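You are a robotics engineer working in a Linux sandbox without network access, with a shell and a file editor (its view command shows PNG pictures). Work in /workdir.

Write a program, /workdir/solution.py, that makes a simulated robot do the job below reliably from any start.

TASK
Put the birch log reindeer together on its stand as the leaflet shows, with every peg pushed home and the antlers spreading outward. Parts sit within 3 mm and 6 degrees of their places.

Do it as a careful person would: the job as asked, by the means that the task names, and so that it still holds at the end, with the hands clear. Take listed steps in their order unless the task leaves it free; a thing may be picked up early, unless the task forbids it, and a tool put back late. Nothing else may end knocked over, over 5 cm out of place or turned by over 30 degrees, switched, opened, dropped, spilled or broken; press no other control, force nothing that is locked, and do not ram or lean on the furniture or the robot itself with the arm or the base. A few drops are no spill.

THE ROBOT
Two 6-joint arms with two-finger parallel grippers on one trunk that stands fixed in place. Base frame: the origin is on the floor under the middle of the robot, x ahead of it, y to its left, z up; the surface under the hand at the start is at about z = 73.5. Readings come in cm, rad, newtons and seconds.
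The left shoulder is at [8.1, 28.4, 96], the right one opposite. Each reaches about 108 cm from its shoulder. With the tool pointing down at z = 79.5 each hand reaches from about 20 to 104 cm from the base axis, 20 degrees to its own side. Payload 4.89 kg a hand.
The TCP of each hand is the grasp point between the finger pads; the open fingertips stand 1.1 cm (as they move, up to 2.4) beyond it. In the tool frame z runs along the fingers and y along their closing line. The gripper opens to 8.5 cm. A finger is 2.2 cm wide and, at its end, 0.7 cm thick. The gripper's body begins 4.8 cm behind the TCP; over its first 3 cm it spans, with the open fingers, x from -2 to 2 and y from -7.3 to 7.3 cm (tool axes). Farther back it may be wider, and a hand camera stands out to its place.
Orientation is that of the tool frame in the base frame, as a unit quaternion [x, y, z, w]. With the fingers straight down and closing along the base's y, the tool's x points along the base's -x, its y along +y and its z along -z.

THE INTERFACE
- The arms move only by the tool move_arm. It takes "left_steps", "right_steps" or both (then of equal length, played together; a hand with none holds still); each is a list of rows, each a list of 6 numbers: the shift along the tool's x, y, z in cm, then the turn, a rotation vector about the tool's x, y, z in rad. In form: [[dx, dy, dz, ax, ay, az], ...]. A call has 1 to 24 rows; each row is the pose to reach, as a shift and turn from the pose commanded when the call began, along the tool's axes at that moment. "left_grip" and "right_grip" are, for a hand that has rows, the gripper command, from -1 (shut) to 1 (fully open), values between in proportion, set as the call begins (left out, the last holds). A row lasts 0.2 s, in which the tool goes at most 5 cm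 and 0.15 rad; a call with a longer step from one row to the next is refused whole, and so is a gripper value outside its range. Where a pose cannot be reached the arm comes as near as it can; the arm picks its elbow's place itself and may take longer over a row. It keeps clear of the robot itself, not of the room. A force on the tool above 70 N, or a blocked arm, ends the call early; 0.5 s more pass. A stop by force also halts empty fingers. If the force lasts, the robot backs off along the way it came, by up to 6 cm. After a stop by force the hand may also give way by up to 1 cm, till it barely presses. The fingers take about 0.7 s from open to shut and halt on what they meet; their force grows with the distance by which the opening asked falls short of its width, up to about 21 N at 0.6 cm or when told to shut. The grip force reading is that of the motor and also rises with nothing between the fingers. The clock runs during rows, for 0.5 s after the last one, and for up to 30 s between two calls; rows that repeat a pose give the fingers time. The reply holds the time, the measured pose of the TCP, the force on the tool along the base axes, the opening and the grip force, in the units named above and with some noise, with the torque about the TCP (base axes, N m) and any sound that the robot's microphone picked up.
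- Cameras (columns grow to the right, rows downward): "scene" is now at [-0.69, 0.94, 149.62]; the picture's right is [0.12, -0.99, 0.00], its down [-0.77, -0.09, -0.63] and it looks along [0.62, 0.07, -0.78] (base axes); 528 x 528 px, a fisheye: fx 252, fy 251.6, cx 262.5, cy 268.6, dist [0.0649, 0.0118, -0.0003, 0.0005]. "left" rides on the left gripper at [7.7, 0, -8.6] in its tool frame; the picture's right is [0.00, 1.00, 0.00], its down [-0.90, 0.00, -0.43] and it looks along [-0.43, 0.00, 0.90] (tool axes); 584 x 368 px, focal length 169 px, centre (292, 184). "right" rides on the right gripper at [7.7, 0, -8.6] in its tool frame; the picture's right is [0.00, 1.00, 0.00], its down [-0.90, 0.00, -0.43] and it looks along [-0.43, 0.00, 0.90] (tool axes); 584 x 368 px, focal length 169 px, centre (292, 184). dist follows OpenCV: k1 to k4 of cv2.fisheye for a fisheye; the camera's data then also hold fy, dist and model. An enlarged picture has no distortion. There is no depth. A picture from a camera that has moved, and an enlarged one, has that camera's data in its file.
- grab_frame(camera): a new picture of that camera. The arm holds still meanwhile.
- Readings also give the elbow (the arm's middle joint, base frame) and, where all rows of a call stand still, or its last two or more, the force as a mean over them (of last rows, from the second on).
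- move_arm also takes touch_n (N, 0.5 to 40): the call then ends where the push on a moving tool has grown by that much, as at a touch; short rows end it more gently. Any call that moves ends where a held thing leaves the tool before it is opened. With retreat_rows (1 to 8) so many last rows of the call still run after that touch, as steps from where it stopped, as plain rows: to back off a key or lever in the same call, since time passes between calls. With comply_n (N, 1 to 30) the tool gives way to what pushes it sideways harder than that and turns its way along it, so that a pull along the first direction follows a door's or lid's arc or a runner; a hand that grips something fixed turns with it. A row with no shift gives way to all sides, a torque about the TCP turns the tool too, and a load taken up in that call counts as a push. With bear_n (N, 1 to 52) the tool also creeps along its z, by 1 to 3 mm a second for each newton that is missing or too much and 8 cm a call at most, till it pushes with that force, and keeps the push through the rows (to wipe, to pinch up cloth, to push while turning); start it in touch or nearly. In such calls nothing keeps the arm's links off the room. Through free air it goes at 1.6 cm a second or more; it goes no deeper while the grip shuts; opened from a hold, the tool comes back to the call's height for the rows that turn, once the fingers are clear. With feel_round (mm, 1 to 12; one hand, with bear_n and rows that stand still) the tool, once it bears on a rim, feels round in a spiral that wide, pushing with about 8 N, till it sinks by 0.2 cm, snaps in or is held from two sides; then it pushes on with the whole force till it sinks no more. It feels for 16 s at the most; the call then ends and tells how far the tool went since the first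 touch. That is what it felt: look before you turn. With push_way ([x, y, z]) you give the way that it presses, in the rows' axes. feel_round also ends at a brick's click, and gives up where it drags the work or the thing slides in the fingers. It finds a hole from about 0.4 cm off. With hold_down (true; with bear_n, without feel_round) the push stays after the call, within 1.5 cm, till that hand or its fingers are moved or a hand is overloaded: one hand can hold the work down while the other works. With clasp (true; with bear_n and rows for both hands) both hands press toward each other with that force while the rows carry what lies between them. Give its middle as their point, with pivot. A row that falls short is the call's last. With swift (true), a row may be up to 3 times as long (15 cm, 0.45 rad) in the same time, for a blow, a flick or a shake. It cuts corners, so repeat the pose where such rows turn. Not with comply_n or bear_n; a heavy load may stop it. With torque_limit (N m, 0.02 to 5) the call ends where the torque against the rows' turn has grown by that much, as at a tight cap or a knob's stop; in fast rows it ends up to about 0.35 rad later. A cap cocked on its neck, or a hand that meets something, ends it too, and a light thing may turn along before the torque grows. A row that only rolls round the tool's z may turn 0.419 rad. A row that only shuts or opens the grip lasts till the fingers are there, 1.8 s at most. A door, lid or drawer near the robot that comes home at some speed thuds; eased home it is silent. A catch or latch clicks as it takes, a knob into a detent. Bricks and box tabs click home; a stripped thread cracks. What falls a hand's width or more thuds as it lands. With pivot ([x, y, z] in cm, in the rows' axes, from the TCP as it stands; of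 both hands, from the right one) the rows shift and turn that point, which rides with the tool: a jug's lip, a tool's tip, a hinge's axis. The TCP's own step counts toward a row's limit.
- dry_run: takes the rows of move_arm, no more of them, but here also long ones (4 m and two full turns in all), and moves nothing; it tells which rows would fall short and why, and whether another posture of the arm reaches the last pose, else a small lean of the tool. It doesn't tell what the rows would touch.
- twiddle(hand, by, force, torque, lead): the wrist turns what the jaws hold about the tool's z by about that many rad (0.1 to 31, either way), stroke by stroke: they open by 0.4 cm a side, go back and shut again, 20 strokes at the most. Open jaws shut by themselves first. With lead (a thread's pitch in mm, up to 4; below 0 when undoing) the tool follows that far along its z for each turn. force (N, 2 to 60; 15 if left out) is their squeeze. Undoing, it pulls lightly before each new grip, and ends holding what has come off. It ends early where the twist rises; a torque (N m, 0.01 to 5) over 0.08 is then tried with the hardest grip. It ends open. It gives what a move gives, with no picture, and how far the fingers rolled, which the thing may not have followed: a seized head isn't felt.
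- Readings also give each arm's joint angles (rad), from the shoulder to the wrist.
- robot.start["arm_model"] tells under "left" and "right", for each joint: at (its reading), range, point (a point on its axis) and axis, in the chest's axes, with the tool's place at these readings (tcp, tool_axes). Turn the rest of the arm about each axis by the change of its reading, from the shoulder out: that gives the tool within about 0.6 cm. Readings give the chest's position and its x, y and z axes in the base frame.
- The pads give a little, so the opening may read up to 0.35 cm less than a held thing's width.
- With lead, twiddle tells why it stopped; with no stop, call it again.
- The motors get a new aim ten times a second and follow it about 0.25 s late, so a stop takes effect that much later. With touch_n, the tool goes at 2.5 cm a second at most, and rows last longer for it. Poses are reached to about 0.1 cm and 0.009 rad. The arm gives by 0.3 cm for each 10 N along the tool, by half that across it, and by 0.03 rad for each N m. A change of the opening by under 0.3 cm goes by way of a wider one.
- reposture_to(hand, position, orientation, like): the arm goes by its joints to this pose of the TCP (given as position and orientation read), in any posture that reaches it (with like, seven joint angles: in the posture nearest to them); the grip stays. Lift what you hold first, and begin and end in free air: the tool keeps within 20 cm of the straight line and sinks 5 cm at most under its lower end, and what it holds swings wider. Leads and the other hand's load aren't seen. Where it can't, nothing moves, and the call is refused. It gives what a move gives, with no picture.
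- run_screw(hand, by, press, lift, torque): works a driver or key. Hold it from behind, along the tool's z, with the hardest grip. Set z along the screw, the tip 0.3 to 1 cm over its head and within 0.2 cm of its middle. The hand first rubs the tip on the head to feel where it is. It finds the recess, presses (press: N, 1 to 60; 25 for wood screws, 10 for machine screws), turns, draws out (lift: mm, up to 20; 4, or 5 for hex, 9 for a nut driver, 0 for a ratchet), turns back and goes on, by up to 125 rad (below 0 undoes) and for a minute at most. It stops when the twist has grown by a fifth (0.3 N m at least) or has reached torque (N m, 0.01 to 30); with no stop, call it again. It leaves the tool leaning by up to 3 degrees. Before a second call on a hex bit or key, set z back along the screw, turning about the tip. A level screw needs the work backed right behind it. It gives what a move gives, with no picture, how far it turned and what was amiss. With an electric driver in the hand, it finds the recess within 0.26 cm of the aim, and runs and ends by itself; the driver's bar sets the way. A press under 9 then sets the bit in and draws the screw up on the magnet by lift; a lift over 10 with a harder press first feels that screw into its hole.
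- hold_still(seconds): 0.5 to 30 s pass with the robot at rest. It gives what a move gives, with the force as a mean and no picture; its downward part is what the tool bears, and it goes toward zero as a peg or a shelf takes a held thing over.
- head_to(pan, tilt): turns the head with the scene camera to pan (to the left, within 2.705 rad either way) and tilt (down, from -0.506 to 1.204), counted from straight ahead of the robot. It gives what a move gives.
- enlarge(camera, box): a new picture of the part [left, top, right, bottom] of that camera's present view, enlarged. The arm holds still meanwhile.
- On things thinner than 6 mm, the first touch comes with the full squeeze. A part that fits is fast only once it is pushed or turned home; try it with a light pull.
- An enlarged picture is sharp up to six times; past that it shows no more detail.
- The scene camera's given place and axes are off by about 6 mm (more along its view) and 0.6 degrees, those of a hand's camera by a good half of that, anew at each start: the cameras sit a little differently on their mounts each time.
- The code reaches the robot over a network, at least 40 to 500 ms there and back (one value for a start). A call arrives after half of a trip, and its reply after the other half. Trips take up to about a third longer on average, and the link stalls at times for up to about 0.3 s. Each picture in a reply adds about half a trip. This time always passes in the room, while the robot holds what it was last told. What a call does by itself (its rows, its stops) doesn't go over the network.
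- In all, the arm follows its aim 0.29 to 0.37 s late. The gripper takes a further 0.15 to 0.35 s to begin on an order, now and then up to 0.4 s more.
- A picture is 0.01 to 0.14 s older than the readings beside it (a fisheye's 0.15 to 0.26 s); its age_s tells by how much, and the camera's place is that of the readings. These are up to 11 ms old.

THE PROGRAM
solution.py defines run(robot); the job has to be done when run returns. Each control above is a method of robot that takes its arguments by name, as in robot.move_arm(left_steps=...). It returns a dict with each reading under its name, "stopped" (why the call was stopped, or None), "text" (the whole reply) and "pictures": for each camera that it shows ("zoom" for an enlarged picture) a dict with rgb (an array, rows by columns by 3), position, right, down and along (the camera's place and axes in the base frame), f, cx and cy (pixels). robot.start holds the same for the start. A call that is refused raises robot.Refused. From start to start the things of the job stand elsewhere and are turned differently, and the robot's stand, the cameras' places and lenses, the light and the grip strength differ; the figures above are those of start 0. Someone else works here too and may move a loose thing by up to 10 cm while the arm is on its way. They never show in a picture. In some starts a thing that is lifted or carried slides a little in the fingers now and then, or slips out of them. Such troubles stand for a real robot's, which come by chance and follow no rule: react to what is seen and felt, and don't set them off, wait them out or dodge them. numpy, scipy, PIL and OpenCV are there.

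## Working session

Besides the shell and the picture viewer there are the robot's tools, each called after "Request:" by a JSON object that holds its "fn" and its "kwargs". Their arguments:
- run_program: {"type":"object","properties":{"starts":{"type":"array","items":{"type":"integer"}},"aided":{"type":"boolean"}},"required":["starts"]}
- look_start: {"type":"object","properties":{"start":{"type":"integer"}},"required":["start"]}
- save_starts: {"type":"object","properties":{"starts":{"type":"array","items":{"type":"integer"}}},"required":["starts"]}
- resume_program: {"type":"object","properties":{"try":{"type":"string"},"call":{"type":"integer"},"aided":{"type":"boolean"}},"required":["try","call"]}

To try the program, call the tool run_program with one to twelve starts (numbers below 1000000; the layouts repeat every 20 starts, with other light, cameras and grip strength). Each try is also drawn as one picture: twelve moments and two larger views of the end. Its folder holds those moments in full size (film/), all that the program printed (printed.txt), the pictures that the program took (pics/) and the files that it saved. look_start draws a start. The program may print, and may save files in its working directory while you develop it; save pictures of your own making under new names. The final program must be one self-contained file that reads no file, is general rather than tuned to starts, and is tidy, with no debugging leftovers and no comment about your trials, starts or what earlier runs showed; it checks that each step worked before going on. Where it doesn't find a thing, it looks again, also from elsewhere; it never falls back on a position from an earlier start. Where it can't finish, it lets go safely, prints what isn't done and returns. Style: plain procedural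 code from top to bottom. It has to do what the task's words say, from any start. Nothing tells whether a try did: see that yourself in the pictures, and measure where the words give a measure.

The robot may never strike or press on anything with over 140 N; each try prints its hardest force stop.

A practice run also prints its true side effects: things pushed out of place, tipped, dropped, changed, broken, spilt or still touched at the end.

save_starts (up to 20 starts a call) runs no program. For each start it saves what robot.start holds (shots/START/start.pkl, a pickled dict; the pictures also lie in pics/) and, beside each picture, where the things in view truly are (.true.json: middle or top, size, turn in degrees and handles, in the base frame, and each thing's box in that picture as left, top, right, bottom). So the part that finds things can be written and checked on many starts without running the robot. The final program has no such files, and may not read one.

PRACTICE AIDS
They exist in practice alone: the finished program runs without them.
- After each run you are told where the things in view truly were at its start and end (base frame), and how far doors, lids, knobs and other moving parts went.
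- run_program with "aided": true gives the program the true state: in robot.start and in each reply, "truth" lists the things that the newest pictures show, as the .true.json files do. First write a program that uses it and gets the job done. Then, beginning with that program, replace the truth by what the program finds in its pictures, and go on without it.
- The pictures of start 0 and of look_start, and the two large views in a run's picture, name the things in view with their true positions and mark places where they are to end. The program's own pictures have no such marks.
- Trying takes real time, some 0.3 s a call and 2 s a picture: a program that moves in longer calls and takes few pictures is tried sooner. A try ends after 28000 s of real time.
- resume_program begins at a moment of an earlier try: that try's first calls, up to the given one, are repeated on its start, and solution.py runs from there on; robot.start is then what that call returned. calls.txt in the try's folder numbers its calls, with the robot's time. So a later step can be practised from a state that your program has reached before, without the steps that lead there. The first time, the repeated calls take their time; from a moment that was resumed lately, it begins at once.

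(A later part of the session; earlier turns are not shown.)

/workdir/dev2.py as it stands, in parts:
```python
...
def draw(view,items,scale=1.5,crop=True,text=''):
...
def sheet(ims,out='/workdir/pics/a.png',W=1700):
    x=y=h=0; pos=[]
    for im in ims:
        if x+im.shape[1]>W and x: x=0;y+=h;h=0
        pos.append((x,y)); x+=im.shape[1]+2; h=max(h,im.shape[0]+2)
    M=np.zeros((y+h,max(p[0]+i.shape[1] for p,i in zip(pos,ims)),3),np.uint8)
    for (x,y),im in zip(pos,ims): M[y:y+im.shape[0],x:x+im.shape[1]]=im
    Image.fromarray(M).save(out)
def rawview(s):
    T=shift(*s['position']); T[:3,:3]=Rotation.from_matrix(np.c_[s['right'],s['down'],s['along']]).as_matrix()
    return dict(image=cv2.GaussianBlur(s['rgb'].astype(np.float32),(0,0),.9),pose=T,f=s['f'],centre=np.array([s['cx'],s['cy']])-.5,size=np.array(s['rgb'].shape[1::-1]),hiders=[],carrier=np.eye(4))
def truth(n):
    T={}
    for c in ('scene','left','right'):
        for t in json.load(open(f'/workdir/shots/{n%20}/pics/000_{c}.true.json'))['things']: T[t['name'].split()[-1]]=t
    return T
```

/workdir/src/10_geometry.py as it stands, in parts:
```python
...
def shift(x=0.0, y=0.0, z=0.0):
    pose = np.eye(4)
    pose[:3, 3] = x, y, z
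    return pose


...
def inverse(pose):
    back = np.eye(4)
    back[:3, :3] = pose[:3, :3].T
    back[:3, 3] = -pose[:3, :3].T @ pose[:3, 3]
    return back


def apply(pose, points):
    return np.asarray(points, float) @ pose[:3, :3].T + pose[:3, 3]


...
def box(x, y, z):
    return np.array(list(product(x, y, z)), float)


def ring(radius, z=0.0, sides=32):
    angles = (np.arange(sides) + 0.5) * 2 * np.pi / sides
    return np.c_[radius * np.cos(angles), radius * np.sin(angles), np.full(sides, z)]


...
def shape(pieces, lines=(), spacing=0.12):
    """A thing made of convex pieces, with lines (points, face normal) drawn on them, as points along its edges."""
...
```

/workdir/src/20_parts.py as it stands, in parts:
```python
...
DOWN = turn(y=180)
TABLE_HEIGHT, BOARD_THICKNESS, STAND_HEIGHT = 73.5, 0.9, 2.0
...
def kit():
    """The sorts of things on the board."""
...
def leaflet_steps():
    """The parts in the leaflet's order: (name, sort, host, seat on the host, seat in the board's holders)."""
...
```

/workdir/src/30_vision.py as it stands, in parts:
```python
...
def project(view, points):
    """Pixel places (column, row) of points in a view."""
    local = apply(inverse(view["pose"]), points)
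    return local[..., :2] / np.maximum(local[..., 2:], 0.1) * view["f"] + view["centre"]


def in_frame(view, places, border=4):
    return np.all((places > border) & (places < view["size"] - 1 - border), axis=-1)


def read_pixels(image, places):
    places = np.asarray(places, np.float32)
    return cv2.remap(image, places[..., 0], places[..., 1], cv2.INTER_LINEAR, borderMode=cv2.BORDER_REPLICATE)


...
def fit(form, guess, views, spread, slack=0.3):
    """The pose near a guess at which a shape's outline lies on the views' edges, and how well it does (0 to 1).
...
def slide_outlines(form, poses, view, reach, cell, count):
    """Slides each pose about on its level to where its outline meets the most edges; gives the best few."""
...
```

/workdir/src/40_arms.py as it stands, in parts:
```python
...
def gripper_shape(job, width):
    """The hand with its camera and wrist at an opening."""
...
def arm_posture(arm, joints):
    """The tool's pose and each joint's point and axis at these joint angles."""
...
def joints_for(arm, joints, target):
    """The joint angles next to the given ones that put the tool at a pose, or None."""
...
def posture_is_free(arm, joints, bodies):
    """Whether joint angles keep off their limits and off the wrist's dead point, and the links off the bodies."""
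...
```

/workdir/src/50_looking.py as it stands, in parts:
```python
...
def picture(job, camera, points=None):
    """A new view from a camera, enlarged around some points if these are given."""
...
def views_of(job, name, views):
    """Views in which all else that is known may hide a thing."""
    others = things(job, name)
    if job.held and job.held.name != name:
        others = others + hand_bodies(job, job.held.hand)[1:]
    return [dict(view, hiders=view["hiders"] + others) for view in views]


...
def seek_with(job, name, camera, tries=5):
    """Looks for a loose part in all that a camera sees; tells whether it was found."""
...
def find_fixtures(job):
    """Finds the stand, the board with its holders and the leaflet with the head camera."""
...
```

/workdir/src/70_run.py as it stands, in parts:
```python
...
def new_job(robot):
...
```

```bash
        return mounts, nudged(job.poses["stand"], np.r_[values[12:15], 0, 0, values[15]])

    def misses(values):
        mounts, stand = unpack(values)
        seen = [project(dict(view, pose=view["tool"] @ mounts[hand]), apply(stand, LEG_HOLES)) - places
                for hand, view, places in sightings]
        return np.r_[np.ravel(seen), values[:12] * np.tile([1, 1, 1, 30, 30, 30], 2)]

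    solution = least_squares(misses, np.zeros(16), loss="soft_l1")
    if np.median(np.abs(solution.fun)) > 1.0:
        raise Trouble("the hand cameras' views of the stand do not agree")
    job.mounts, stand = unpack(solution.x)
    job.head_offset = stand[:3, 3] - job.poses["stand"][:3, 3]
    job.poses = {name: shift(*job.head_offset) @ pose for name, pose in job.poses.items()}
    job.poses["stand"] = stand


def watch(job, hand, bodies, hiders, own_eye=None):
    """Brings a hand to where its camera sees the most of some bodies from the side, across another eye's sight."""
    point = apply(bodies[0][1], [0, 0, 0])
    side = 1 if hand == "left" else -1
    now, standing = tool_pose(job, hand), things(job) + hiders
    offers = []
    for spin, across, (out, down) in product(spins(18), (1, -1), ((20, 5), (23, 10))):
        pose = shift(*point) @ spin @ DOWN @ inverse(shift(-2, across * out, down))
        away = unit(pose[:2, 3] - point[:2])
        if side * away[1] < -0.1 or apart(pose, now)[1] > 125:
            continue
        view = blind_view(job, hand, pose @ job.mounts[hand])
        seen = 1.0
        for form, at in bodies:
            others = [body for body in standing + bodies if body[1] is not at]
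            seen *= outline(form, at, dict(view, hiders=others))[2].sum() + 1
        if own_eye is not None:
            seen *= np.sin(np.radians(angle_between(own_eye - point, view["pose"][:3, 3] - point))) ** 2
        offers.append((np.log(seen + 1e-6) + 0.3 * side * away[1] - 0.02 * out - 0.002 * apart(pose, now)[1], pose))
    for _, pose in sorted(offers, key=lambda offer: -offer[0])[:25]:
        if in_reach(job, hand, pose, standing) and room(job, hand_bodies(job, hand, pose), standing) > 1.8:
            poses = find_way(job, hand, pose)
            if poses:
                return take_way(job, hand, poses)
    raise Trouble(f"the {hand} hand finds no place to watch from")
E
cat > src/60_handling.py <<'E'


# ---------------------------------------------------------------- handling

IN_HAND = (0.4, 0.1, 0.5, 3, 8, 3)
HOVER = 1.3


def seat_of(job, name):
    """Where a part belongs: on its host as last seen, and square with the stand."""
    step = job.steps[name]
    return placed_at(planned_pose(job, name), (job.poses[step.host] @ step.seat)[:3, 3])


def planned_pose(job, name):
    """Where a thing stands in the finished reindeer."""
    if name == "stand":
        return job.poses["stand"]
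    return planned_pose(job, job.steps[name].host) @ job.steps[name].seat


def home_of(job, name):
    """A part's seat in the board's holders, if it has one."""
    home = job.steps[name].home
    return None if home is None else job.poses["board"] @ home


def seat_it_is_in(job, name):
    """The holder or the place on the reindeer that a part's peg is in, or None if it lies loose."""
    pose, step = job.poses[name], job.steps[name]
    seats = [home_of(job, name), seat_of(job, name) if step.host == "stand" or step.host in job.mounted else None]
    for seat in seats:
        if seat is not None:
            distance, twist = apart(most_like(pose, seat, job.kinds[name].alike), seat)
            if distance < job.kinds[name].peg and twist < 20:
                return seat
    return None


def free_opening(job, pose, width, gaps, bodies, needed):
    """The widest opening with which the fingers come to a pose and go from it clear of the bodies, or None."""
    if room(job, [(gripper_shape(job, width), pose)], bodies) < needed:
        return None
    for gap in gaps:
        hand = gripper_shape(job, width + 2 * gap)
        if all(room(job, [(hand, pose @ shift(z=-back))], bodies) >= needed for back in (0, 1, 2, 3.5, 5)):
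            return min(width + 2 * gap, WIDEST)
    return None


def grasps_on(job, name):
    """All ways to take a part as it lies: (cost, tool pose in the part's frame, width)."""
    pose = job.poses[name]
    floor = floor_under(job, pose[:3, 3])
    for (grip, width, depth, rank), pitch, swap in product(job.kinds[name].grips, range(-180, 180, 15), spins(2)):
        grasp = grip @ turn(y=pitch) @ swap
        tilt = lean(pose @ grasp)
        if tilt < 62 and abs((pose @ grasp)[2, 1]) < 0.75:
            tips = apply(pose @ grasp, box((-1.1, 1.1), (-width / 2 - 0.72, width / 2 + 0.72), [depth]))
            short = max(0.0, floor + 0.2 - tips[:, 2].min()) / np.cos(np.radians(tilt))
            if short < depth + 0.7:
                yield rank + (tilt / 20) ** 2 + 0.3 * short, grasp @ shift(z=depth - short - fingertip(width)), width


def plans_for(job, hand, name, seat):
    """Ways for a hand to take a part and put it into a seat, the best first: (grasp, width, opening, alike turn)."""
    sort, pose, now = job.kinds[name], job.poses[name], tool_pose(job, hand)
    others = things(job, name)
    seats = np.array([seat @ each for each in sort.alike])
    offers = []
    for cost, grasp, width in grasps_on(job, name):
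        cost += apart(now, pose @ grasp)[1] / 200
        for i in np.flatnonzero((seats @ grasp)[:, 2, 2] < -np.cos(np.radians(62))):
            ending = seats[i] @ grasp
            offers.append((cost + (lean(ending) / 20) ** 2 + apart(ending, DOWN)[1] / 200, grasp, width, i))
    offers.sort(key=lambda offer: offer[0])
    for needed in (0.3, 0.12):
        openings = {}
        for _, grasp, width, i in offers[:1500]:
            if id(grasp) not in openings:
                start = pose @ grasp
                wide = free_opening(job, start, width, (1.1, 0.7, 0.35), others, needed)
                itself = wide and room_between([(gripper_shape(job, width + 0.5), start)], [(sort.form, pose)]) > 0
                openings[id(grasp)] = wide if itself and in_reach(job, hand, start, others) else None
            ending = seats[i] @ grasp
            if openings[id(grasp)] and free_opening(job, ending, width, (0.3,), others, needed) \
                    and in_reach(job, hand, ending, others):
                yield grasp, width, openings.pop(id(grasp)), sort.alike[i]
                openings[id(grasp)] = None


def look_at_part(job, hand, name, earlier=()):
    """Measures a part that is to be taken; gives the view, or None if the part is not where it was."""
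    view = picture(job, hand, around(job, name, job.poses[name], 1.0))
    seated = seat_it_is_in(job, name) is not None
    if earlier:
        spread = (0.3, 0.3, 0.1, 3, 3, 5)
        alone = fit(job.kinds[name].form, job.poses[name], views_of(job, name, [view]), (0.1, 0.1, 0, 0, 0, 1), 0.15)
        return view if alone[1] >= LIKELY and refit(job, name, [*earlier, view], spread, 0.15) else None
    if seated:
        return view if refit(job, name, [view], (0.4, 0.4, 0, 2, 2, 2), 0.4) else None
    pose, score = recognise(job, name, view, apply(job.poses[name], job.kinds[name].middle))
    if score < SURE:
        return None
    job.poses[name] = pose
    return view


def close_in_on(job, hand, name):
    """Looks at a part and its neighbours from above; seeks it if it is not where it was. Gives a view of it."""
    for _ in range(3):
        if name not in job.poses:
            seek(job, name)
        park(job, OTHER[hand])
        look_down_on(job, hand, apply(job.poses[name], job.kinds[name].middle))
        wide = picture(job, hand)
        for other in ("board", "leaflet", *job.steps):
            if other in job.poses and other != name and other not in job.mounted and \
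                    room_between([(job.kinds[name].form, job.poses[name])], [(job.kinds[other].form, job.poses[other])], 9) < 9:
                refit(job, other, [wide], (0.3, 0.3, 0, 0, 0, 0.5), 0.4, SURE)
        view = look_at_part(job, hand, name)
        if view is not None:
            return view
        del job.poses[name]
        seek_with(job, name, hand, tries=2)
    raise Trouble(f"the {name} cannot be made out from close by")


def pick(job, hand, name, seat):
    """Takes a part so that it can go into a seat, and lifts it clear. Gives the alike turn it is to go in with."""
    sort = job.kinds[name]
    views = [close_in_on(job, hand, name)]
    for count, (grasp, width, wide, alike) in enumerate(plans_for(job, hand, name, seat)):
        set_opening(job, hand, wide)
        poses = find_way(job, hand, job.poses[name] @ grasp @ shift(z=-5), job.poses[name] @ grasp)
        if poses or count > 8:
            break
    else:
        poses = None
    if not poses:
        raise Trouble(f"the {hand} hand has no way to take the {name}")
    take_way(job, hand, poses)
    if look_at_part(job, hand, name, views) is None:
        raise Trouble(f"the {name} has moved")
    stopped = slide(job, hand, job.poses[name] @ grasp, touch_n=5)
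    if stopped or look_at_part(job, hand, name, views) is None:
        slide(job, hand, tool_pose(job, hand) @ shift(z=-5))
        raise Trouble(f"the fingers did not get round the {name}: {stopped or 'it has moved'}")
    holder = seat_it_is_in(job, name)
    set_opening(job, hand, 0)
    if abs(opening(job, hand) - width + 0.1) > 0.35:
        set_opening(job, hand, wide)
        slide(job, hand, tool_pose(job, hand) @ shift(z=-5))
        raise Trouble(f"the fingers did not close on the {name} as they should")
    tool = tool_pose(job, hand)
    job.held = SimpleNamespace(hand=hand, name=name, width=width, pose=inverse(tool) @ job.poses.pop(name))
    if holder is not None:
        slide(job, hand, shift(*holder[:3, 2] * (sort.peg + HOVER)) @ tool, 0.5, touch_n=10)
    slide(job, hand, shift(z=2.0) @ tool_pose(job, hand), touch_n=10)
    check_hold(job)
    return alike


def look_at_held(job, points):
    """Measures how the part sits in the fingers with both hand cameras; gives their views."""
    held = job.held
    form = job.kinds[held.name].form
    views = [picture(job, hand, points) for hand in (held.hand, OTHER[held.hand])]
    check_hold(job)
    carried = [dict(view, carrier=views[0]["tool"]) for view in views_of(job, held.name, views)]
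    pose, score = fit(form, held.pose, carried, IN_HAND)
    if score < SURE or apart(pose, held.pose)[0] > 0.3:
        slips = [shift(x, 0, z) @ shift(z=1) @ turn(y=pitch) @ shift(z=-1) @ held.pose
                 for x, z, pitch in product((-0.6, 0, 0.6), (0, 0.8), (-14, 0, 14))]
        pose, score = max((pose, score), best_fit(form, slips, carried, IN_HAND, 0.4), key=lambda found: found[1])
    if score < LIKELY - 0.05:
        raise Trouble(f"the {held.name} cannot be made out in the fingers")
    held.pose = pose
    return views


def push_home(job, target, alike):
    """Lines the held part up with a seat by sight and pushes it in; target() gives the seat as last seen."""
    held = job.held
    hand, name, sort = held.hand, held.name, job.kinds[held.name]
    host = job.steps[name].host

    def tool_at(height, aside=(0, 0)):
        return target() @ shift(*aside, height) @ alike @ inverse(held.pose)

    def look():
        points = np.vstack([around(job, name, tool_pose(job, hand) @ held.pose, 0.6),
                            apply(target(), box((-2, 2), (-2, 2), (-2, 0)))])
        views = look_at_held(job, points)
        return views, (inverse(target()) @ views[0]["tool"] @ held.pose @ inverse(alike))[2, 3]

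    travel(job, hand, tool_at(sort.peg + HOVER + 0.7))
    own_eye = (tool_pose(job, hand) @ job.mounts[hand])[:3, 3]
    watch(job, OTHER[hand], [hand_bodies(job, hand)[1], (job.kinds[host].form, job.poses[host])],
          hand_bodies(job, hand)[:1], own_eye)
    for aside in ((0, 0), (0, 0), (0.07, 0), (-0.07, 0), (0, 0.07), (0, -0.07)):
        for _ in range(4):
            views, _ = look()
            refit(job, host, views, (0.05, 0.05, 0.02, 0.3, 0.3, 0.5), 0.12)
            distance, twist = apart(tool_pose(job, hand), tool_at(sort.peg + HOVER))
            if distance < 0.3 and twist < 2:
                break
            travel(job, hand, tool_at(sort.peg + HOVER))
        slide(job, hand, tool_at(sort.peg + 0.3, aside), 0.4, touch_n=3)
        way = [tool_at(height, aside) for height in np.arange(sort.peg + 0.15, -0.21, -0.1)]
        follow(job, hand, way, touch_n=5)
        check_hold(job)
        if look()[1] < 0.12:
            return
        slide(job, hand, shift(*target()[:3, 2] * (sort.peg + HOVER) / 2) @ tool_pose(job, hand), 0.5)
        slide(job, hand, tool_at(sort.peg + HOVER), 0.5)
        check_hold(job)
    raise Trouble(f"the {name} does not go in")


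def let_go(job):
    """Opens the fingers as far as there is room and draws the hand back."""
    held = job.held
    tool = tool_pose(job, held.hand)
    wide = free_opening(job, tool, held.width, (0.8, 0.5), things(job), 0.1) or held.width + 0.6
    set_opening(job, held.hand, wide)
    job.poses[held.name], job.held = tool @ held.pose, None
    slide(job, held.hand, tool @ shift(z=-5.5), touch_n=5)


def sits_right(job, name):
    """Whether a part, as last seen, is home on its host."""
    distance, twist = apart(job.poses[name], seat_of(job, name))
    return distance < 0.15 and twist < 6


def mount(job, hand, name):
    """Takes a part, pushes it into its place and checks that it stays there."""
    alike = pick(job, hand, name, seat_of(job, name))
    push_home(job, lambda: seat_of(job, name), alike)
    let_go(job)
    job.poses[name] = most_like(job.poses[name], seat_of(job, name), job.kinds[name].alike)
    views = [picture(job, camera, around(job, name, job.poses[name], 0.8)) for camera in HANDS]
    if not refit(job, name, views, SEATED, 0.2):
        raise Trouble(f"the {name} has not stayed in its place")
    if not sits_right(job, name):
        raise Trouble(f"the {name} does not sit right")
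    job.mounted.append(name)
E
cat > src/70_run.py <<'E'


# ---------------------------------------------------------------- the job


def new_job(robot):
    sorts = kit()
    steps = {name: SimpleNamespace(sort=sort, host=host, seat=seat, home=home)
             for name, sort, host, seat, home in leaflet_steps()}
    job = SimpleNamespace(robot=robot, reading=robot.start, settled=None, steps=steps, poses={}, mounted=[], held=None,
                          kinds={**sorts, **{name: sorts[step.sort] for name, step in steps.items()}}, grippers={},
                          arms={hand: read_arm(robot.start, hand) for hand in HANDS}, head=None, head_offset=np.zeros(3),
                          mounts={hand: shift(*CAMERA_PLACE) @ CAMERA_AXES for hand in HANDS})
    job.aims = {hand: tool_pose(job, hand) for hand in HANDS}
    return job


def survey(job):
    """Finds all things on the board and calibrates the hand cameras."""
    for hand in HANDS:
        slide(job, hand, placed_at(tool_pose(job, hand), [*tool_pose(job, hand)[:2, 3], 110]), 3.0)
        park(job, hand)
    find_fixtures(job)
    for name, step in job.steps.items():
        if step.home is not None:
            job.poses[name] = home_of(job, name)
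    for name, step in job.steps.items():
        if step.home is None:
            seek_with(job, name, "scene")
    calibrate(job)


def assemble(job):
    for name in job.steps:
        for attempt in range(4):
            try:
                if name not in job.poses:
                    seek(job, name)
                mount(job, nearer_hand(job.poses[name][:3, 3]), name)
                break
            except Trouble as trouble:
                print(f"Trying again: {trouble}.")
                if job.held:
                    raise
        else:
            raise Trouble(f"the {name} could not be put in")


def run(robot):
    job = new_job(robot)
    try:
        survey(job)
        assemble(job)
        for hand in HANDS:
            park(job, hand)
    except Trouble as trouble:
        print(f"Stopping: {trouble}.")
    missing = [name for name in job.steps if name not in job.mounted]
    print("Not done: " + ", ".join(missing) + "." if missing else "The reindeer is complete.")
E
cat > debug_tail.py <<'E'


# ======== development only
import pickle as _pk, time as _tm, traceback as _tb
np.set_printoptions(precision=2, suppress=True, linewidth=200)
_D = dict(job=None, log=open("log.txt", "w"), n=0, views=[], fits=[], t0=_tm.time(), calls=0)
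def _log(*a):
    j = _D["job"]
    print("%6.1f %5.0f #%d" % (j.reading["t"] if j else 0, _tm.time() - _D["t0"], _D["calls"]), *a, file=_D["log"], flush=True)
def _p(T):
    if T is None: return None
    r = as_row(T); return np.r_[r[:3], np.degrees(r[3:])]
def _tp(T): return _p(placed_at(T @ inverse(DOWN), T[:3, 3]))
def _wrap(name, before=None, after=None):
    f = globals()[name]
    def g(*a, **k):
        if before: before(*a, **k)
        try: r = f(*a, **k)
        except Trouble as e:
            _log("  !!", name, e); raise
        if after: after(r, *a, **k)
        return r
    globals()[name] = g
def _after_call(r, job, control, **k):
    _D["calls"] += 1
    if control == "move_arm":
        h = "left" if "left_steps" in k else "right"
        _log("   move", h, len(k[h + "_steps"]), {x: k[x] for x in k if "steps" not in x}, _tp(tool_pose(job, h)), "F", r[h + "_force"], "w", r[h + "_gripper_width"], "STOP " + str(r["stopped"]) if r["stopped"] else "", [l for l in r["text"].split("\n") if "sound" in l or "heard" in l or "short" in l] or "")
    if control == "dry_run" and "fall short" in r["text"]: _log("   dry", r["text"][:260].replace("\n", " "))
    if "truth" in r: _D["truth"] = r["truth"]
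def _after_picture(v, job, camera, points=None):
    v["id"] = len(_D["views"])
    _D["views"].append(dict({k: x for k, x in v.items() if k not in ("image", "hiders")}, cam=camera, jpg=cv2.imencode(".jpg", v["image"].clip(0, 255).astype(np.uint8), [cv2.IMWRITE_JPEG_QUALITY, 97])[1],
        hands=[(opening(job, h), tool_pose(job, h)) for h in HANDS], poses=dict(job.poses), truth=_D.pop("truth", None)))
    _log("   pic", v["id"], camera, "f", round(v["f"]))
def _name(form): return next((n for n, k in _D["job"].kinds.items() if k.form is form), "hole")
def _after_fit(r, form, guess, views, spread, slack=0.3):
    if _D.get("inner"): return
    _note(r, form, guess, views)
def _note(r, form, guess, views):
    n = _name(form)
    if n == "hole": return
    _D["fits"].append(dict(name=n, pose=r[0], guess=guess, score=r[1], views=[(v["id"], v["carrier"]) for v in views]))
    _log("   fit%d" % (len(_D["fits"]) - 1), n, [v["id"] for v in views], "%.2f" % r[1], _p(views[0]["carrier"] @ r[0]), "d", np.r_[change_between(guess, r[0])[:3], np.degrees(change_between(guess, r[0])[3:])])
def _after_best(r, form, guesses, views, *a):
    _D["inner"] = False; _note(r, form, guesses[0], views)
def _tr(name):
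    return [(t["centre"], t["yaw"], t["tilt"]) for t in (_D["views"][-1]["truth"] or []) if name in t["name"]]
_wrap("new_job", after=lambda r, robot: _D.update(job=r))
_wrap("call", after=_after_call)
_wrap("picture", after=_after_picture)
_wrap("fit", after=_after_fit)
_wrap("best_fit", before=lambda *a: _D.update(inner=True), after=_after_best)
_wrap("least_squares", after=lambda r, *a, **k: _log("calib", r.x * np.r_[[1, 1, 1, 57, 57, 57] * 2, 1, 1, 1, 57], "rms", r.fun[:-12].std().round(2), np.abs(r.fun[:-12]).reshape(-1, 8).max(1)))
for _n in ("mount", "pick", "push_home", "let_go", "seek", "seek_with", "watch", "park", "look_down_on", "close_in_on", "set_down", "inspect"):
    if _n in globals(): _wrap(_n, before=(lambda n: lambda job, *a, **k: _log(n, *[x for x in a if isinstance(x, str)]))(_n))
_wrap("sits_right", after=lambda r, job, name: _log("sits", name, r, _p(inverse(seat_of(job, name)) @ job.poses[name]), "plan", _p(inverse(planned_pose(job, name)) @ job.poses[name])))
_run = run
def run(robot):
    try: _run(robot)
    except Exception: _tb.print_exc()
    finally:
        _log("end"); _pk.dump(dict(views=_D["views"], fits=_D["fits"]), open("dbg.pkl", "wb"))
E
cat > build.sh <<'E'
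#!/bin/bash
cd /workdir
if [ "$1" = final ]; then cat src/*.py > solution.py; else cat src/*.py debug_tail.py $1 > solution.py; fi
python -m py_compile solution.py && wc -l solution.py
E
chmod +x build.sh; ./build.sh; python - <<'E'
exec(open('dev2.py').read())
print(CAMERA_AXES)
class R: start=pickle.load(open('shots/0/start.pkl','rb'))
job=new_job(R)
for h in HANDS:
    print(arm_posture(job.arms[h],np.array(job.reading[h+'_joint angles']))[0][:3,3],tool_pose(job,h)[:3,3])
job.poses=dict(stand=shift(42.55,10,76.4)@turn(z=-90)); job.poses['board']=job.poses['stand']@shift(z=-2); job.poses['leaflet']=job.poses['board']@shift(y=16.2)
for n,s in job.steps.items():
    if s.home is not None: job.poses[n]=home_of(job,n)
tr=truth(0)
for n,z in(('body',0),('head',0),('neck',1.03)): job.poses[n]=shift(*tr[n]['centre'][:2],74.4+z)@turn(z=tr[n]['yaw'])
for n in job.steps:
    t=time.time(); h=nearer_hand(job.poses[n][:3,3]); seat=seat_of(job,n)
    g,w,wide,al=next(plans_for(job,h,n,seat))
    f=lambda T:np.r_[T[:3,3],np.degrees(as_row(T@inverse(DOWN))[3:])]
    print(n,h,f(job.poses[n]@g),w,wide,f(seat@al@g),'%.1f'%(time.time()-t))
    job.poses[n]=seat
E
```

```text
1433 solution.py
[[ 0.    -0.902 -0.431  0.   ]
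 [ 1.     0.     0.     0.   ]
 [ 0.    -0.431  0.902  0.   ]
 [ 0.     0.     0.     1.   ]]
[ 54.566  35.889 107.393] [ 54.59  35.92 107.43]
[ 53.332 -17.15  108.046] [ 53.36 -17.15 108.02]
leg 1 right [49.55  -7.5   82.065  0.     0.     0.   ] 1.6 3.8000000000000003 [43.7   14.    82.465  0.     0.     0.   ] 0.7
leg 2 right [ 49.55  -12.5    82.065   0.      0.      0.   ] 1.6 3.8000000000000003 [43.7    6.    82.465  0.     0.     0.   ] 0.7
leg 3 right [ 49.55  -17.5    82.065   0.      0.      0.   ] 1.6 3.8000000000000003 [41.4   14.    82.465  0.     0.     0.   ] 0.9
leg 4 right [ 49.55  -22.5    82.065   0.      0.      0.   ] 1.6 3.8000000000000003 [41.4    6.    82.465  0.     0.     0.   ] 0.7
body left [55.6   41.9   77.249  0.     0.    66.   ] 5.4 7.6000000000000005 [ 42.55   10.     85.249   0.      0.    -90.   ] 0.2
neck right [ 30.6   -27.6    78.168  -0.      0.      5.   ] 2.3 4.5 [42.55  14.3   89.538  0.     0.     0.   ] 0.6
head left [ 46.197  27.371  77.232   0.      0.    -59.   ] 4.0 6.2 [42.55  14.6   91.932 -0.     0.    90.   ] 0.2
first antler right [ 36.65  -20.5    79.865   0.      0.      0.   ] 0.6 2.8000000000000003 [44.28  13.27  96.665  0.     0.     0.   ] 0.2
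second antler right [ 34.45  -15.5    79.865  -0.      0.      0.   ] 0.6 2.8000000000000003 [40.82  13.27  96.665 -0.     0.     0.   ] 0.1
nose left [ 35.55   42.38   78.341   0.      0.    -90.   ] 1.74 3.9400000000000004 [ 42.55   19.2    92.071   0.      0.    -90.   ] 0.6
```

Request:
{"fn": "run_program", "kwargs": {"starts": [0,5], "aided": true}}

```text
start 0: the program ran to its end; ended at 9 s after 6 calls; force stops 0; side effects: none; picture: runs/009_start0/film.png
truly, at the start (base frame, cm): birch leg middle [49.6, -7.5, 79.0], turned -90.0 degrees; birch leg middle [49.6, -12.5, 79.0], turned -90.0 degrees; birch leg middle [49.6, -17.5, 79.0], turned -90.0 degrees; birch leg middle [49.6, -22.5, 79.0], turned -90.0 degrees; birch log body middle [55.6, 41.9, 77.4], turned 66.0 degrees; reindeer neck middle [30.6, -27.6, 76.6], turned 95.0 degrees; birch log head middle [46.3, 27.2, 76.0], turned 121.0 degrees; antler middle [33.4, -15.5, 78.3], turned 90.0 degrees; antler middle [37.7, -20.5, 78.3], turned -90.0 degrees; reindeer nose middle [35.5, 41.2, 76.7], turned 90.0 degrees; leaflet middle [67.9, 10.0, 87.7], turned -90.0 degrees; oval log stand middle [42.5, 10.0, 75.4], turned -90.0 degrees; reindeer project board middle [49.3, 10.0, 75.6], turned -90.0 degrees
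truly, at the end (base frame, cm): birch leg middle [49.6, -7.5, 79.0], turned -90.0 degrees; birch leg middle [49.6, -12.5, 79.0], turned -90.0 degrees; birch leg middle [49.6, -17.5, 79.0], turned -90.0 degrees; birch leg middle [49.6, -22.5, 79.0], turned -90.0 degrees; birch log body middle [55.6, 41.9, 77.4], turned 66.0 degrees; reindeer neck middle [30.6, -27.6, 76.6], turned 95.0 degrees; birch log head middle [46.3, 27.2, 76.0], turned 121.0 degrees; antler middle [33.4, -15.5, 78.3], turned 90.0 degrees; antler middle [37.7, -20.5, 78.3], turned -90.0 degrees; reindeer nose middle [35.5, 41.2, 76.7], turned 90.0 degrees
Stopping: the right hand did not get to its place: stopped in row 12 (right hand): the arm was blocked (forearm on something outside); the commanded pose is now the measured one.
Not done: leg 1, leg 2, leg 3, leg 4, body, neck, head, first antler, second antler, nose.

start 5: the program ran to its end; ended at 77 s after 41 calls; force stops 0; side effects: none; picture: runs/009_start5/film.png
truly, at the start (base frame, cm): birch leg middle [54.5, -12.5, 79.0], turned -90.0 degrees; birch leg middle [54.5, -17.5, 79.0], turned -90.0 degrees; birch leg middle [54.5, -22.5, 79.0], turned -90.0 degrees; birch leg middle [54.5, -27.5, 79.0], turned -90.0 degrees; birch log body middle [52.0, 24.9, 77.4], turned -14.0 degrees; reindeer neck middle [43.9, -8.3, 76.6], turned 91.0 degrees; birch log head middle [35.8, -6.2, 76.0], turned 28.0 degrees; antler middle [38.4, -20.5, 78.3], turned 90.0 degrees; antler middle [42.7, -25.5, 78.3], turned -90.0 degrees; reindeer nose middle [40.6, 36.2, 76.7], turned 90.0 degrees; leaflet middle [72.9, 5.0, 87.7], turned -90.0 degrees; oval log stand middle [47.6, 5.0, 75.4], turned -90.0 degrees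; reindeer project board middle [54.3, 5.0, 75.6], turned -90.0 degrees; big lime striped ribbon spool middle [84.8, -54.0, 76.8], turned -90.0 degrees
truly, at the end (base frame, cm): birch leg middle [54.5, -12.5, 79.0], turned -90.0 degrees; birch leg middle [54.5, -17.5, 79.0], turned -90.0 degrees; birch leg middle [54.5, -22.5, 79.0], turned -90.0 degrees; birch leg middle [54.5, -27.5, 79.0], turned -90.0 degrees; birch log body middle [52.0, 24.9, 77.4], turned -14.0 degrees; reindeer neck middle [43.9, -8.3, 76.6], turned 91.0 degrees; birch log head middle [35.8, -6.2, 76.0], turned 28.0 degrees; antler middle [38.4, -20.5, 78.3], turned 90.0 degrees; antler middle [42.7, -25.5, 78.3], turned -90.0 degrees; reindeer nose middle [40.6, 36.2, 76.7], turned 90.0 degrees; oval log stand middle [47.6, 5.0, 75.4], turned -90.0 degrees; reindeer project board middle [54.3, 5.0, 75.6], turned -90.0 degrees; leaflet middle [72.9, 5.0, 87.7], turned -90.0 degrees
Stopping: the left camera has not seen the stand's holes often enough.
Not done: leg 1, leg 2, leg 3, leg 4, body, neck, head, first antler, second antler, nose.
```

```bash
cd /workdir && cat runs/009_start0/log.txt; cat runs/009_start0/calls.txt | cut -c1-300; cut -c1-260 runs/009_start5/log.txt; cat runs/008_start0/calls.txt | cut -c1-250
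```

```text
   1.9     3 #1    move left 2 {} [ 54.65  35.92 109.99   0.     0.     0.  ] F [0.7, 0.7, 0.3] w 8.52  
   1.9     3 #1 park left
   4.2     5 #3    move left 7 {} [ 44.91  52.99 107.91  -0.11   0.    -0.  ] F [-0.3, 0.6, -0.2] w 8.52  
   5.2     6 #4    move right 1 {} [ 53.37 -17.16 110.03   0.    -0.11   0.  ] F [-0.9, -0.2, 0.0] w 8.54  
   5.2     6 #4 park right
   9.1    10 #6    move right 13 {} [ 46.41 -45.48 108.29   0.34  -0.11   0.34] F [-0.4, -0.3, 0.5] w 8.54 STOP stopped in row 12 (right hand): the arm was blocked (forearm on something outside); the commanded pose is now the measured one 
   9.1    10 #6   !! park the right hand did not get to its place: stopped in row 12 (right hand): the arm was blocked (forearm on something outside); the commanded pose is now the measured one
   9.1    10 #6 end
1 1.9 s move_arm
2 2.1 s dry_run
3 4.2 s move_arm
4 5.2 s move_arm
5 5.4 s dry_run
6 9.1 s move_arm
   2.1     2 #1    move left 3 {} [ 54.19  14.09 110.06   0.    -0.11   0.  ] F [0.2, 0.2, -0.5] w 8.51  
   2.1     2 #1 park left
   6.3     6 #3    move left 14 {} [ 45.04  53.05 107.95  -0.11   0.    -0.  ] F [-0.2, 0.4, -0.3] w 8.51  
   8.0     8 #4    move right 4 {} [ 65.78 -46.08 110.12   0.    -0.11  -0.11] F [0.7, -0.5, 0.3] w 8.5  
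   8.0     8 #4 park right
  10.9    10 #6    move right 8 {} [ 45.03 -53.02 107.92   0.11  -0.11  -0.11] F [0.3, 0.0, -0.2] w 8.5  
  13.8    16 #9    pic 0 scene f 328
  13.8    21 #9    fit0 stand [0] 0.72 [46.57  4.04 76.4   0.    0.   89.07] d [ 0.21 -0.18 -0.   -0.    0.   -0.93]
  13.8    22 #9    fit1 board [0] 0.52 [ 46.76   4.44  74.4   -0.     0.   -90.97] d [ 0.19  0.4  -0.    0.    0.   -0.04]
  13.8    23 #9    fit2 leaflet [0] 0.68 [ 62.68   3.82  74.4   -0.     0.   -91.13] d [ 0.52  0.26 -0.   -0.    0.   -0.16]
  13.8    23 #9 seek_with body scene
  13.8    30 #10    pic 1 scene f 328
  13.8    32 #11    pic 2 scene f 1098
  13.8    34 #11    fit3 body [2] 0.17 [28.04 45.2  74.4   0.   -0.   93.37] d [ 0.62  0.32 -0.    0.    0.   -6.63]
  13.8    40 #11    fit4 body [2] 0.28 [ 30.84  41.83  75.85   0.23  80.88 159.31] d [ 4.98 -2.17  0.   -4.47  3.16 78.67]
  13.8    47 #12    pic 3 scene f 1389
  13.8    50 #12    fit5 body [3] 0.78 [ 51.02  23.84  74.4    0.     0.   -15.29] d [  0.08  -0.15  -0.     0.    -0.   174.71]
  13.8    50 #12 seek_with neck scene
  13.8    53 #13    pic 4 scene f 328
  13.8    56 #14    pic 5 scene f 1467
  13.8    57 #14    fit6 neck [5] 0.67 [ 42.82  -9.05  75.43   0.    -0.   -94.3 ] d [   0.11    0.09   -0.      0.     -0.   -174.3 ]
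  13.8    57 #14 seek_with head scene
  13.8    60 #15    pic 6 scene f 328
  13.8    62 #16    pic 7 scene f 1100
  13.8    64 #16    fit7 head [7] 0.15 [ 28.56  41.52  74.4   -0.    -0.   -55.96] d [-1.44 -1.52  0.   -0.   -0.   34.04]
  13.8    68 #16    fit8 head [7] 0.42 [ 23.68  40.63  75.54  29.97  64.41 111.56] d [ 0.17 -0.01  0.   -1.89 -1.37 -4.05]
  13.8    73 #17    pic 8 scene f 1457
  13.8    74 #17    fit9 head [8] 0.71 [34.82 -6.84 74.4  -0.    0.   27.17] d [-0.04 -0.12 -0.   -0.    0.   -2.83]
  48.8    79 #19    move left 17 {} [44.55  4.08 95.43  0.    0.    0.  ] F [0.5, 0.5, 0.3] w 8.51  
  50.1    82 #21    pic 9 left f 1006
  50.1    82 #21    fit10 stand [9] 0.34 [ 47.68   4.44  74.71  -0.     0.   -85.9 ] d [ 1.12  0.4  -1.69 -0.    0.    5.03]
  53.3    85 #23    move left 4 {} [50.25  4.01 86.78 -0.12 25.07 -0.12] F [0.6, 0.1, -0.3] w 8.51  
  54.6    88 #25    pic 10 left f 956
  54.6    89 #25    fit11 stand [10] 0.80 [ 47.53   5.09  76.92  -0.     0.   -90.52] d [ 0.96  1.05  0.52  0.   -0.    0.41]
  58.7    92 #27    move left 10 {} [46.65  3.97 84.4   0.24 -0.12 70.3 ] F [-0.5, 0.0, 0.2] w 8.51  
  60.0    95 #29    pic 11 left f 497
  60.0    95 #29    fit12 stand [11] 0.43 [ 47.31   4.69  76.16  -0.     0.   -87.44] d [ 0.75  0.66 -0.24 -0.    0.    3.49]
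  64.3    99 #31    move left 10 {} [ 42.39   4.05  86.6    0.   -21.79  -0.23] F [-0.2, -0.6, 0.6] w 8.51  
  65.6   101 #33    pic 12 left f 828
  65.6   102 #33    fit13 stand [12] 0.44 [ 47.43   4.79  76.18   0.    -0.   -87.94] d [ 0.86  0.76 -0.22 -0.   -0.    2.99]
  70.0   105 #35    move left 10 {} [ 46.28   4.96  86.43  -0.12   0.   -69.89] F [0.7, 0.2, 0.5] w 8.51  
  71.3   108 #37    pic 13 left f 557
  71.3   109 #37    fit14 stand [13] 0.37 [ 47.49   3.89  75.03  -0.     0.   -88.03] d [ 0.93 -0.14 -1.37 -0.    0.    2.9 ]
  75.5   112 #39    move left 9 {} [44.68 24.1  86.39 -0.23 -0.23 -0.  ] F [-0.4, -0.2, 0.4] w 8.51  
  76.9   115 #41    pic 14 left f 770
  76.9   116 #41    fit15 stand [14] 0.40 [ 47.36   3.63  75.75  -0.    -0.   -87.53] d [ 0.79 -0.4  -0.65 -0.    0.    3.4 ]
  76.9   116 #41 end
1 1.2 s move_arm
2 2.4 s move_arm
3 4.1 s move_arm
4 7.4 s move_arm
5 8.6 s head_to
6 8.7 s grab_frame
7 8.8 s enlarge
8 10.3 s head_to
9 10.3 s enlarge
10 12.1 s head_to
11 12.2 s enlarge
```

View /workdir/runs/009_start0/film.png

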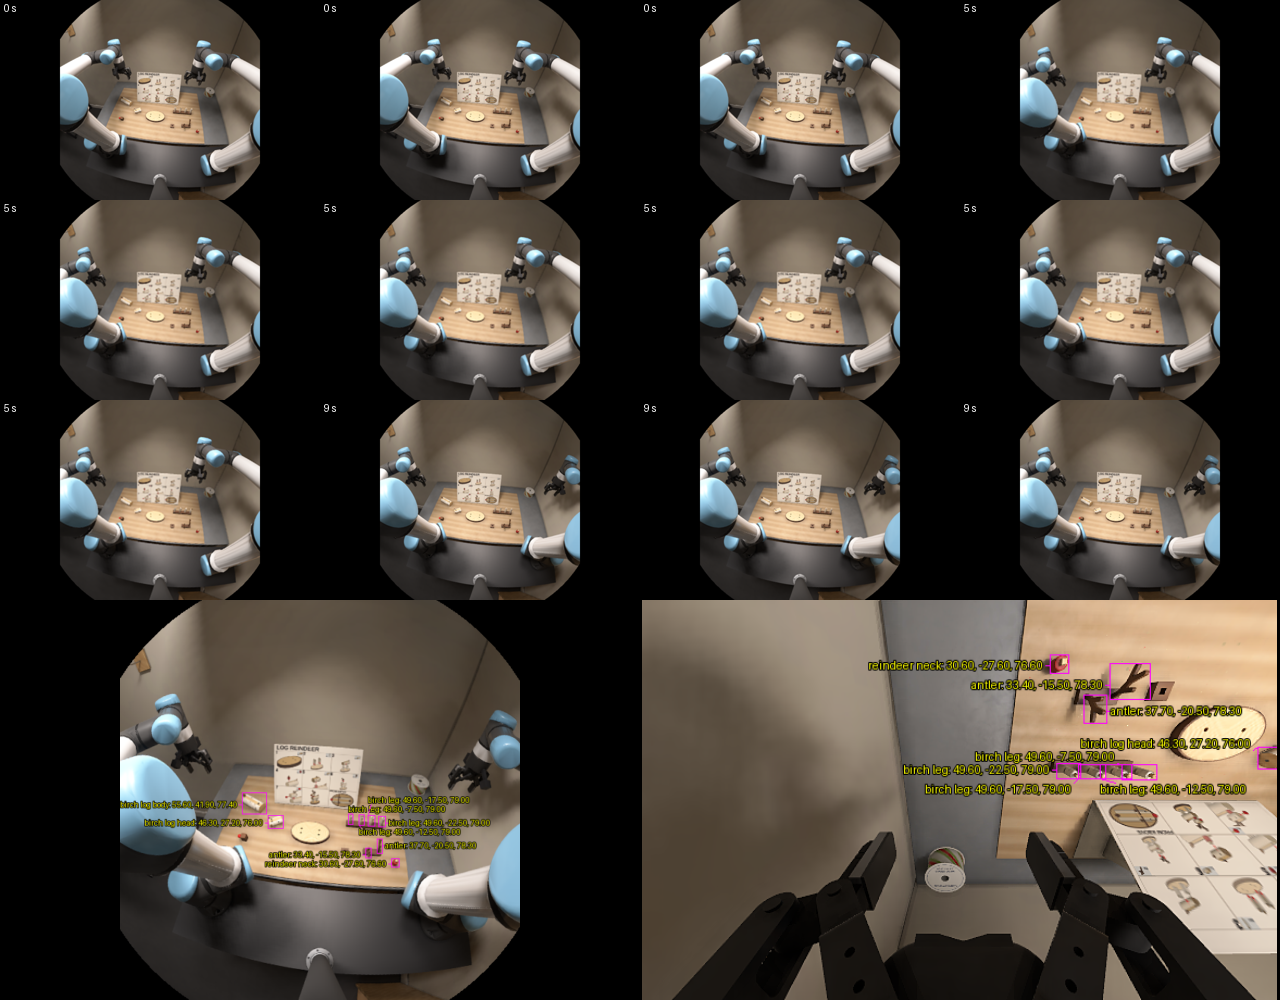

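```bash
cd /workdir && cat > t3.py <<'E'
exec(open('dev2.py').read())
class R: start=pickle.load(open('shots/0/start.pkl','rb'))
job=new_job(R); arm=job.arms['right']
q=joints_for(arm,arm.at,shift(46.41,-45.48,108.29)@DOWN); print(q,arm_posture(arm,q)[1])
ims=[]
for n in (0,7,11,3):
    st=pickle.load(open(f'shots/{n}/start.pkl','rb')); S=truth(n)['stand']['centre']
    for cam in('right','left'):
        v=rawview(st['pictures'][cam])
        xs=np.arange(S[0]+60,S[0]-35,-.25); ys=np.arange(S[1]+110,S[1]-10,-.25) if cam=='left' else np.arange(S[1]+10,S[1]-90,-.25)
        P=box(xs,ys,[73.5]).reshape(len(xs),len(ys),3); uv=project(v,P)
        im=(255*(read_pixels(v['image'],uv)/255)**.6).astype(np.uint8)*in_frame(v,uv,0)[...,None].astype(np.uint8)
        for d in range(-80,110,10):
            c=int((ys[0]-S[1]-d)*4)
            if 0<c<im.shape[1]: cv2.line(im,(c,0),(c,12),(0,255,255)); cv2.putText(im,str(d),(c-10,24),0,.35,(0,255,255))
        for d in range(-30,60,10):
            c=int((xs[0]-S[0]-d)*4); cv2.line(im,(0,c),(12,c),(0,255,255)); cv2.putText(im,str(d),(12,c+4),0,.35,(0,255,255))
        ims.append(im)
sheet(ims,W=1800)
E
python t3.py
```

```text
[-0.422 -0.252  0.     1.943  1.691  1.571 -0.422] [[  5.98  -42.     96.   ]
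 [ 11.632 -29.408  96.   ]
 [ 11.632 -29.408  96.   ]
 [ -3.415 -37.016 137.153]
 [ 32.099 -52.944 132.453]
 [ 37.295 -41.363 132.453]
 [ 46.416 -45.448 122.453]]
```

View /workdir/pics/a.png

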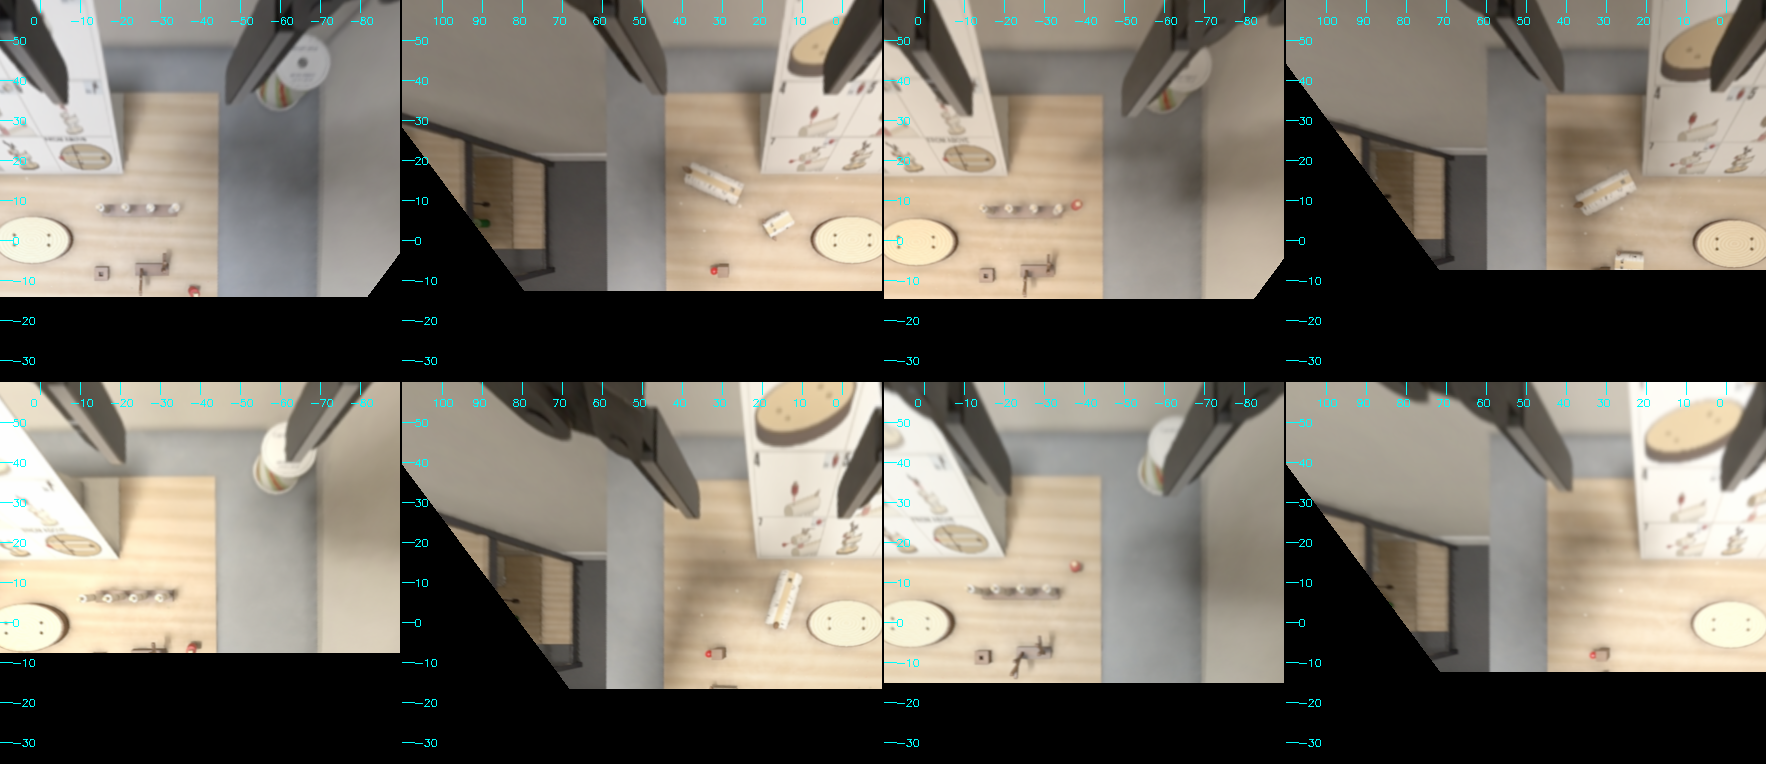

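```bash
cd /workdir && cat > ed.py <<'E'
def sub(f,*pairs):
    f='/workdir/src/'+[x for x in __import__('os').listdir('/workdir/src') if x.startswith(str(f))][0]
    s=open(f).read()
    for a,b in zip(pairs[::2],pairs[1::2]):
        assert s.count(a)==1,(f,s.count(a),a)
        s=s.replace(a,b)
    open(f,'w').write(s)
E
python - <<'E'
from ed import sub
sub(40,'''def posture_is_free(arm, joints, bodies):
    """Whether joint angles keep off their limits and off the wrist's dead point, and the links off the bodies."""
''','''def posture_is_free(job, arm, joints, bodies):
    """Whether joint angles keep off their limits and the wrist's dead point, and the links off bodies and walls."""
''','''    return links[:, 2].min() > TABLE_HEIGHT + 9''','''    if "board" in job.poses and np.abs(apply(inverse(job.poses["board"]), links)[:, 0]).max() > SIDE_ROOM:
        return False
    return links[:, 2].min() > TABLE_HEIGHT + 9''',
'return posture_is_free(arm,','return posture_is_free(job, arm,','not posture_is_free(arm,','not posture_is_free(job, arm,',
'TRAVEL_ROOM = 1.2\n','TRAVEL_ROOM = 1.2\nSIDE_ROOM = 58.0  # how far from the board\'s middle the links may swing: a wall may stand beside the table\n',
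'''    place = shift(45, 53 if hand == "left" else -53, 108) @ DOWN
''','''    side = 1 if hand == "left" else -1
    out = max(32, 40 + side * job.poses["board"][1, 3]) if "board" in job.poses else 32
    place = shift(46, side * out, 109) @ DOWN
''')
sub(30,'''    likeness = {"bark": np.minimum(np.minimum((blue - red) / 0.25, (blue + 0.1) / 0.3), (red + 0.45) / 0.2),
''','''    likeness = {"bark": np.min([(blue - red) / 0.25, (0.9 - blue + red) / 0.2, (blue + 0.1) / 0.3], axis=0),
''')
sub(50,'''def seek_with(job, name, camera, tries=5):
    """Looks for a loose part in all that a camera sees; tells whether it was found."""''','''def seek_with(job, name, camera, wide, tries=5):
    """Looks for a loose part in a camera's wide view and enlarges likely spots; tells whether it was found."""''',
'views_of(job, name, [picture(job, camera)])','views_of(job, name, [wide])',
'seek_with(job, name, "scene")','seek_with(job, name, "scene", picture(job, "scene"))',
'seek_with(job, name, hand, tries=3)','seek_with(job, name, hand, picture(job, hand), tries=3)',
'''with the head camera."""
    top''','''with the head camera; gives its view."""
    top''','''job.kinds["stand"].alike)
            return
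''','''job.kinds["stand"].alike)
            return view
''',
'''        view = picture(job, hand, apply(job.poses["stand"], box((-6.5, 6.5), (-3.5, 3.5), [0])))
        seen, score = fit(stand, job.poses["stand"], [view], (1, 1, 1, 0, 0, 2), 0.8)
''','''        view = picture(job, hand, apply(job.poses["stand"], ring(1) * [10, 6.5, 0]))
        guesses = slide_outlines(stand, [job.poses["stand"]], view, 2.7, 0.3, 1)
        if not guesses:
            continue
        seen = fit(stand, guesses[0], [view], (1, 1, 0.5, 0, 0, 2), 0.3)[0]
''')
sub(60,'seek_with(job, name, hand, tries=2)','seek_with(job, name, hand, wide, tries=2)')
sub(70,'    find_fixtures(job)\n','    wide = find_fixtures(job)\n','seek_with(job, name, "scene")','seek_with(job, name, "scene", wide)')
E
cat > see.py <<'E'
# see.py run_dir "fit ids" [scale]   |  see.py run_dir v "view ids"
exec(open('/workdir/dev2.py').read())
D=pickle.load(open(f'/workdir/runs/{sys.argv[1]}/dbg.pkl','rb'))
class J: grippers={}
K=kit(); ST={s[0]:s[1] for s in leaflet_steps()}
def form(n): return K[ST.get(n,n)].form
def view(i,carrier=np.eye(4),name=None):
    v=dict(D['views'][i]); v['image']=cv2.imdecode(v['jpg'],1).astype(np.float32); v['carrier']=carrier
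    v['hiders']=[(gripper_shape(J,w),T) for w,T in v['hands']]+[(form(n),T) for n,T in v['poses'].items() if name and ST.get(n,n)!=name]
    return v
if __name__=='__main__' and len(sys.argv)>2:
    ims=[]
    if sys.argv[2]=='v':
        for i in eval(sys.argv[3]): ims.append(draw(view(i),[],float(sys.argv[4]) if len(sys.argv)>4 else .7,False,str(i)))
    else:
        for k in eval(sys.argv[2]):
            f=D['fits'][k]
            for i,c in f['views']: ims.append(draw(view(i,c,f['name']),[(K[f['name']].form,f['pose'])],float(sys.argv[3]) if len(sys.argv)>3 else 1,True,'f%d v%d %.2f'%(k,i,f['score'])))
    sheet(ims)
E
./build.sh
```

```text
1441 solution.py
```

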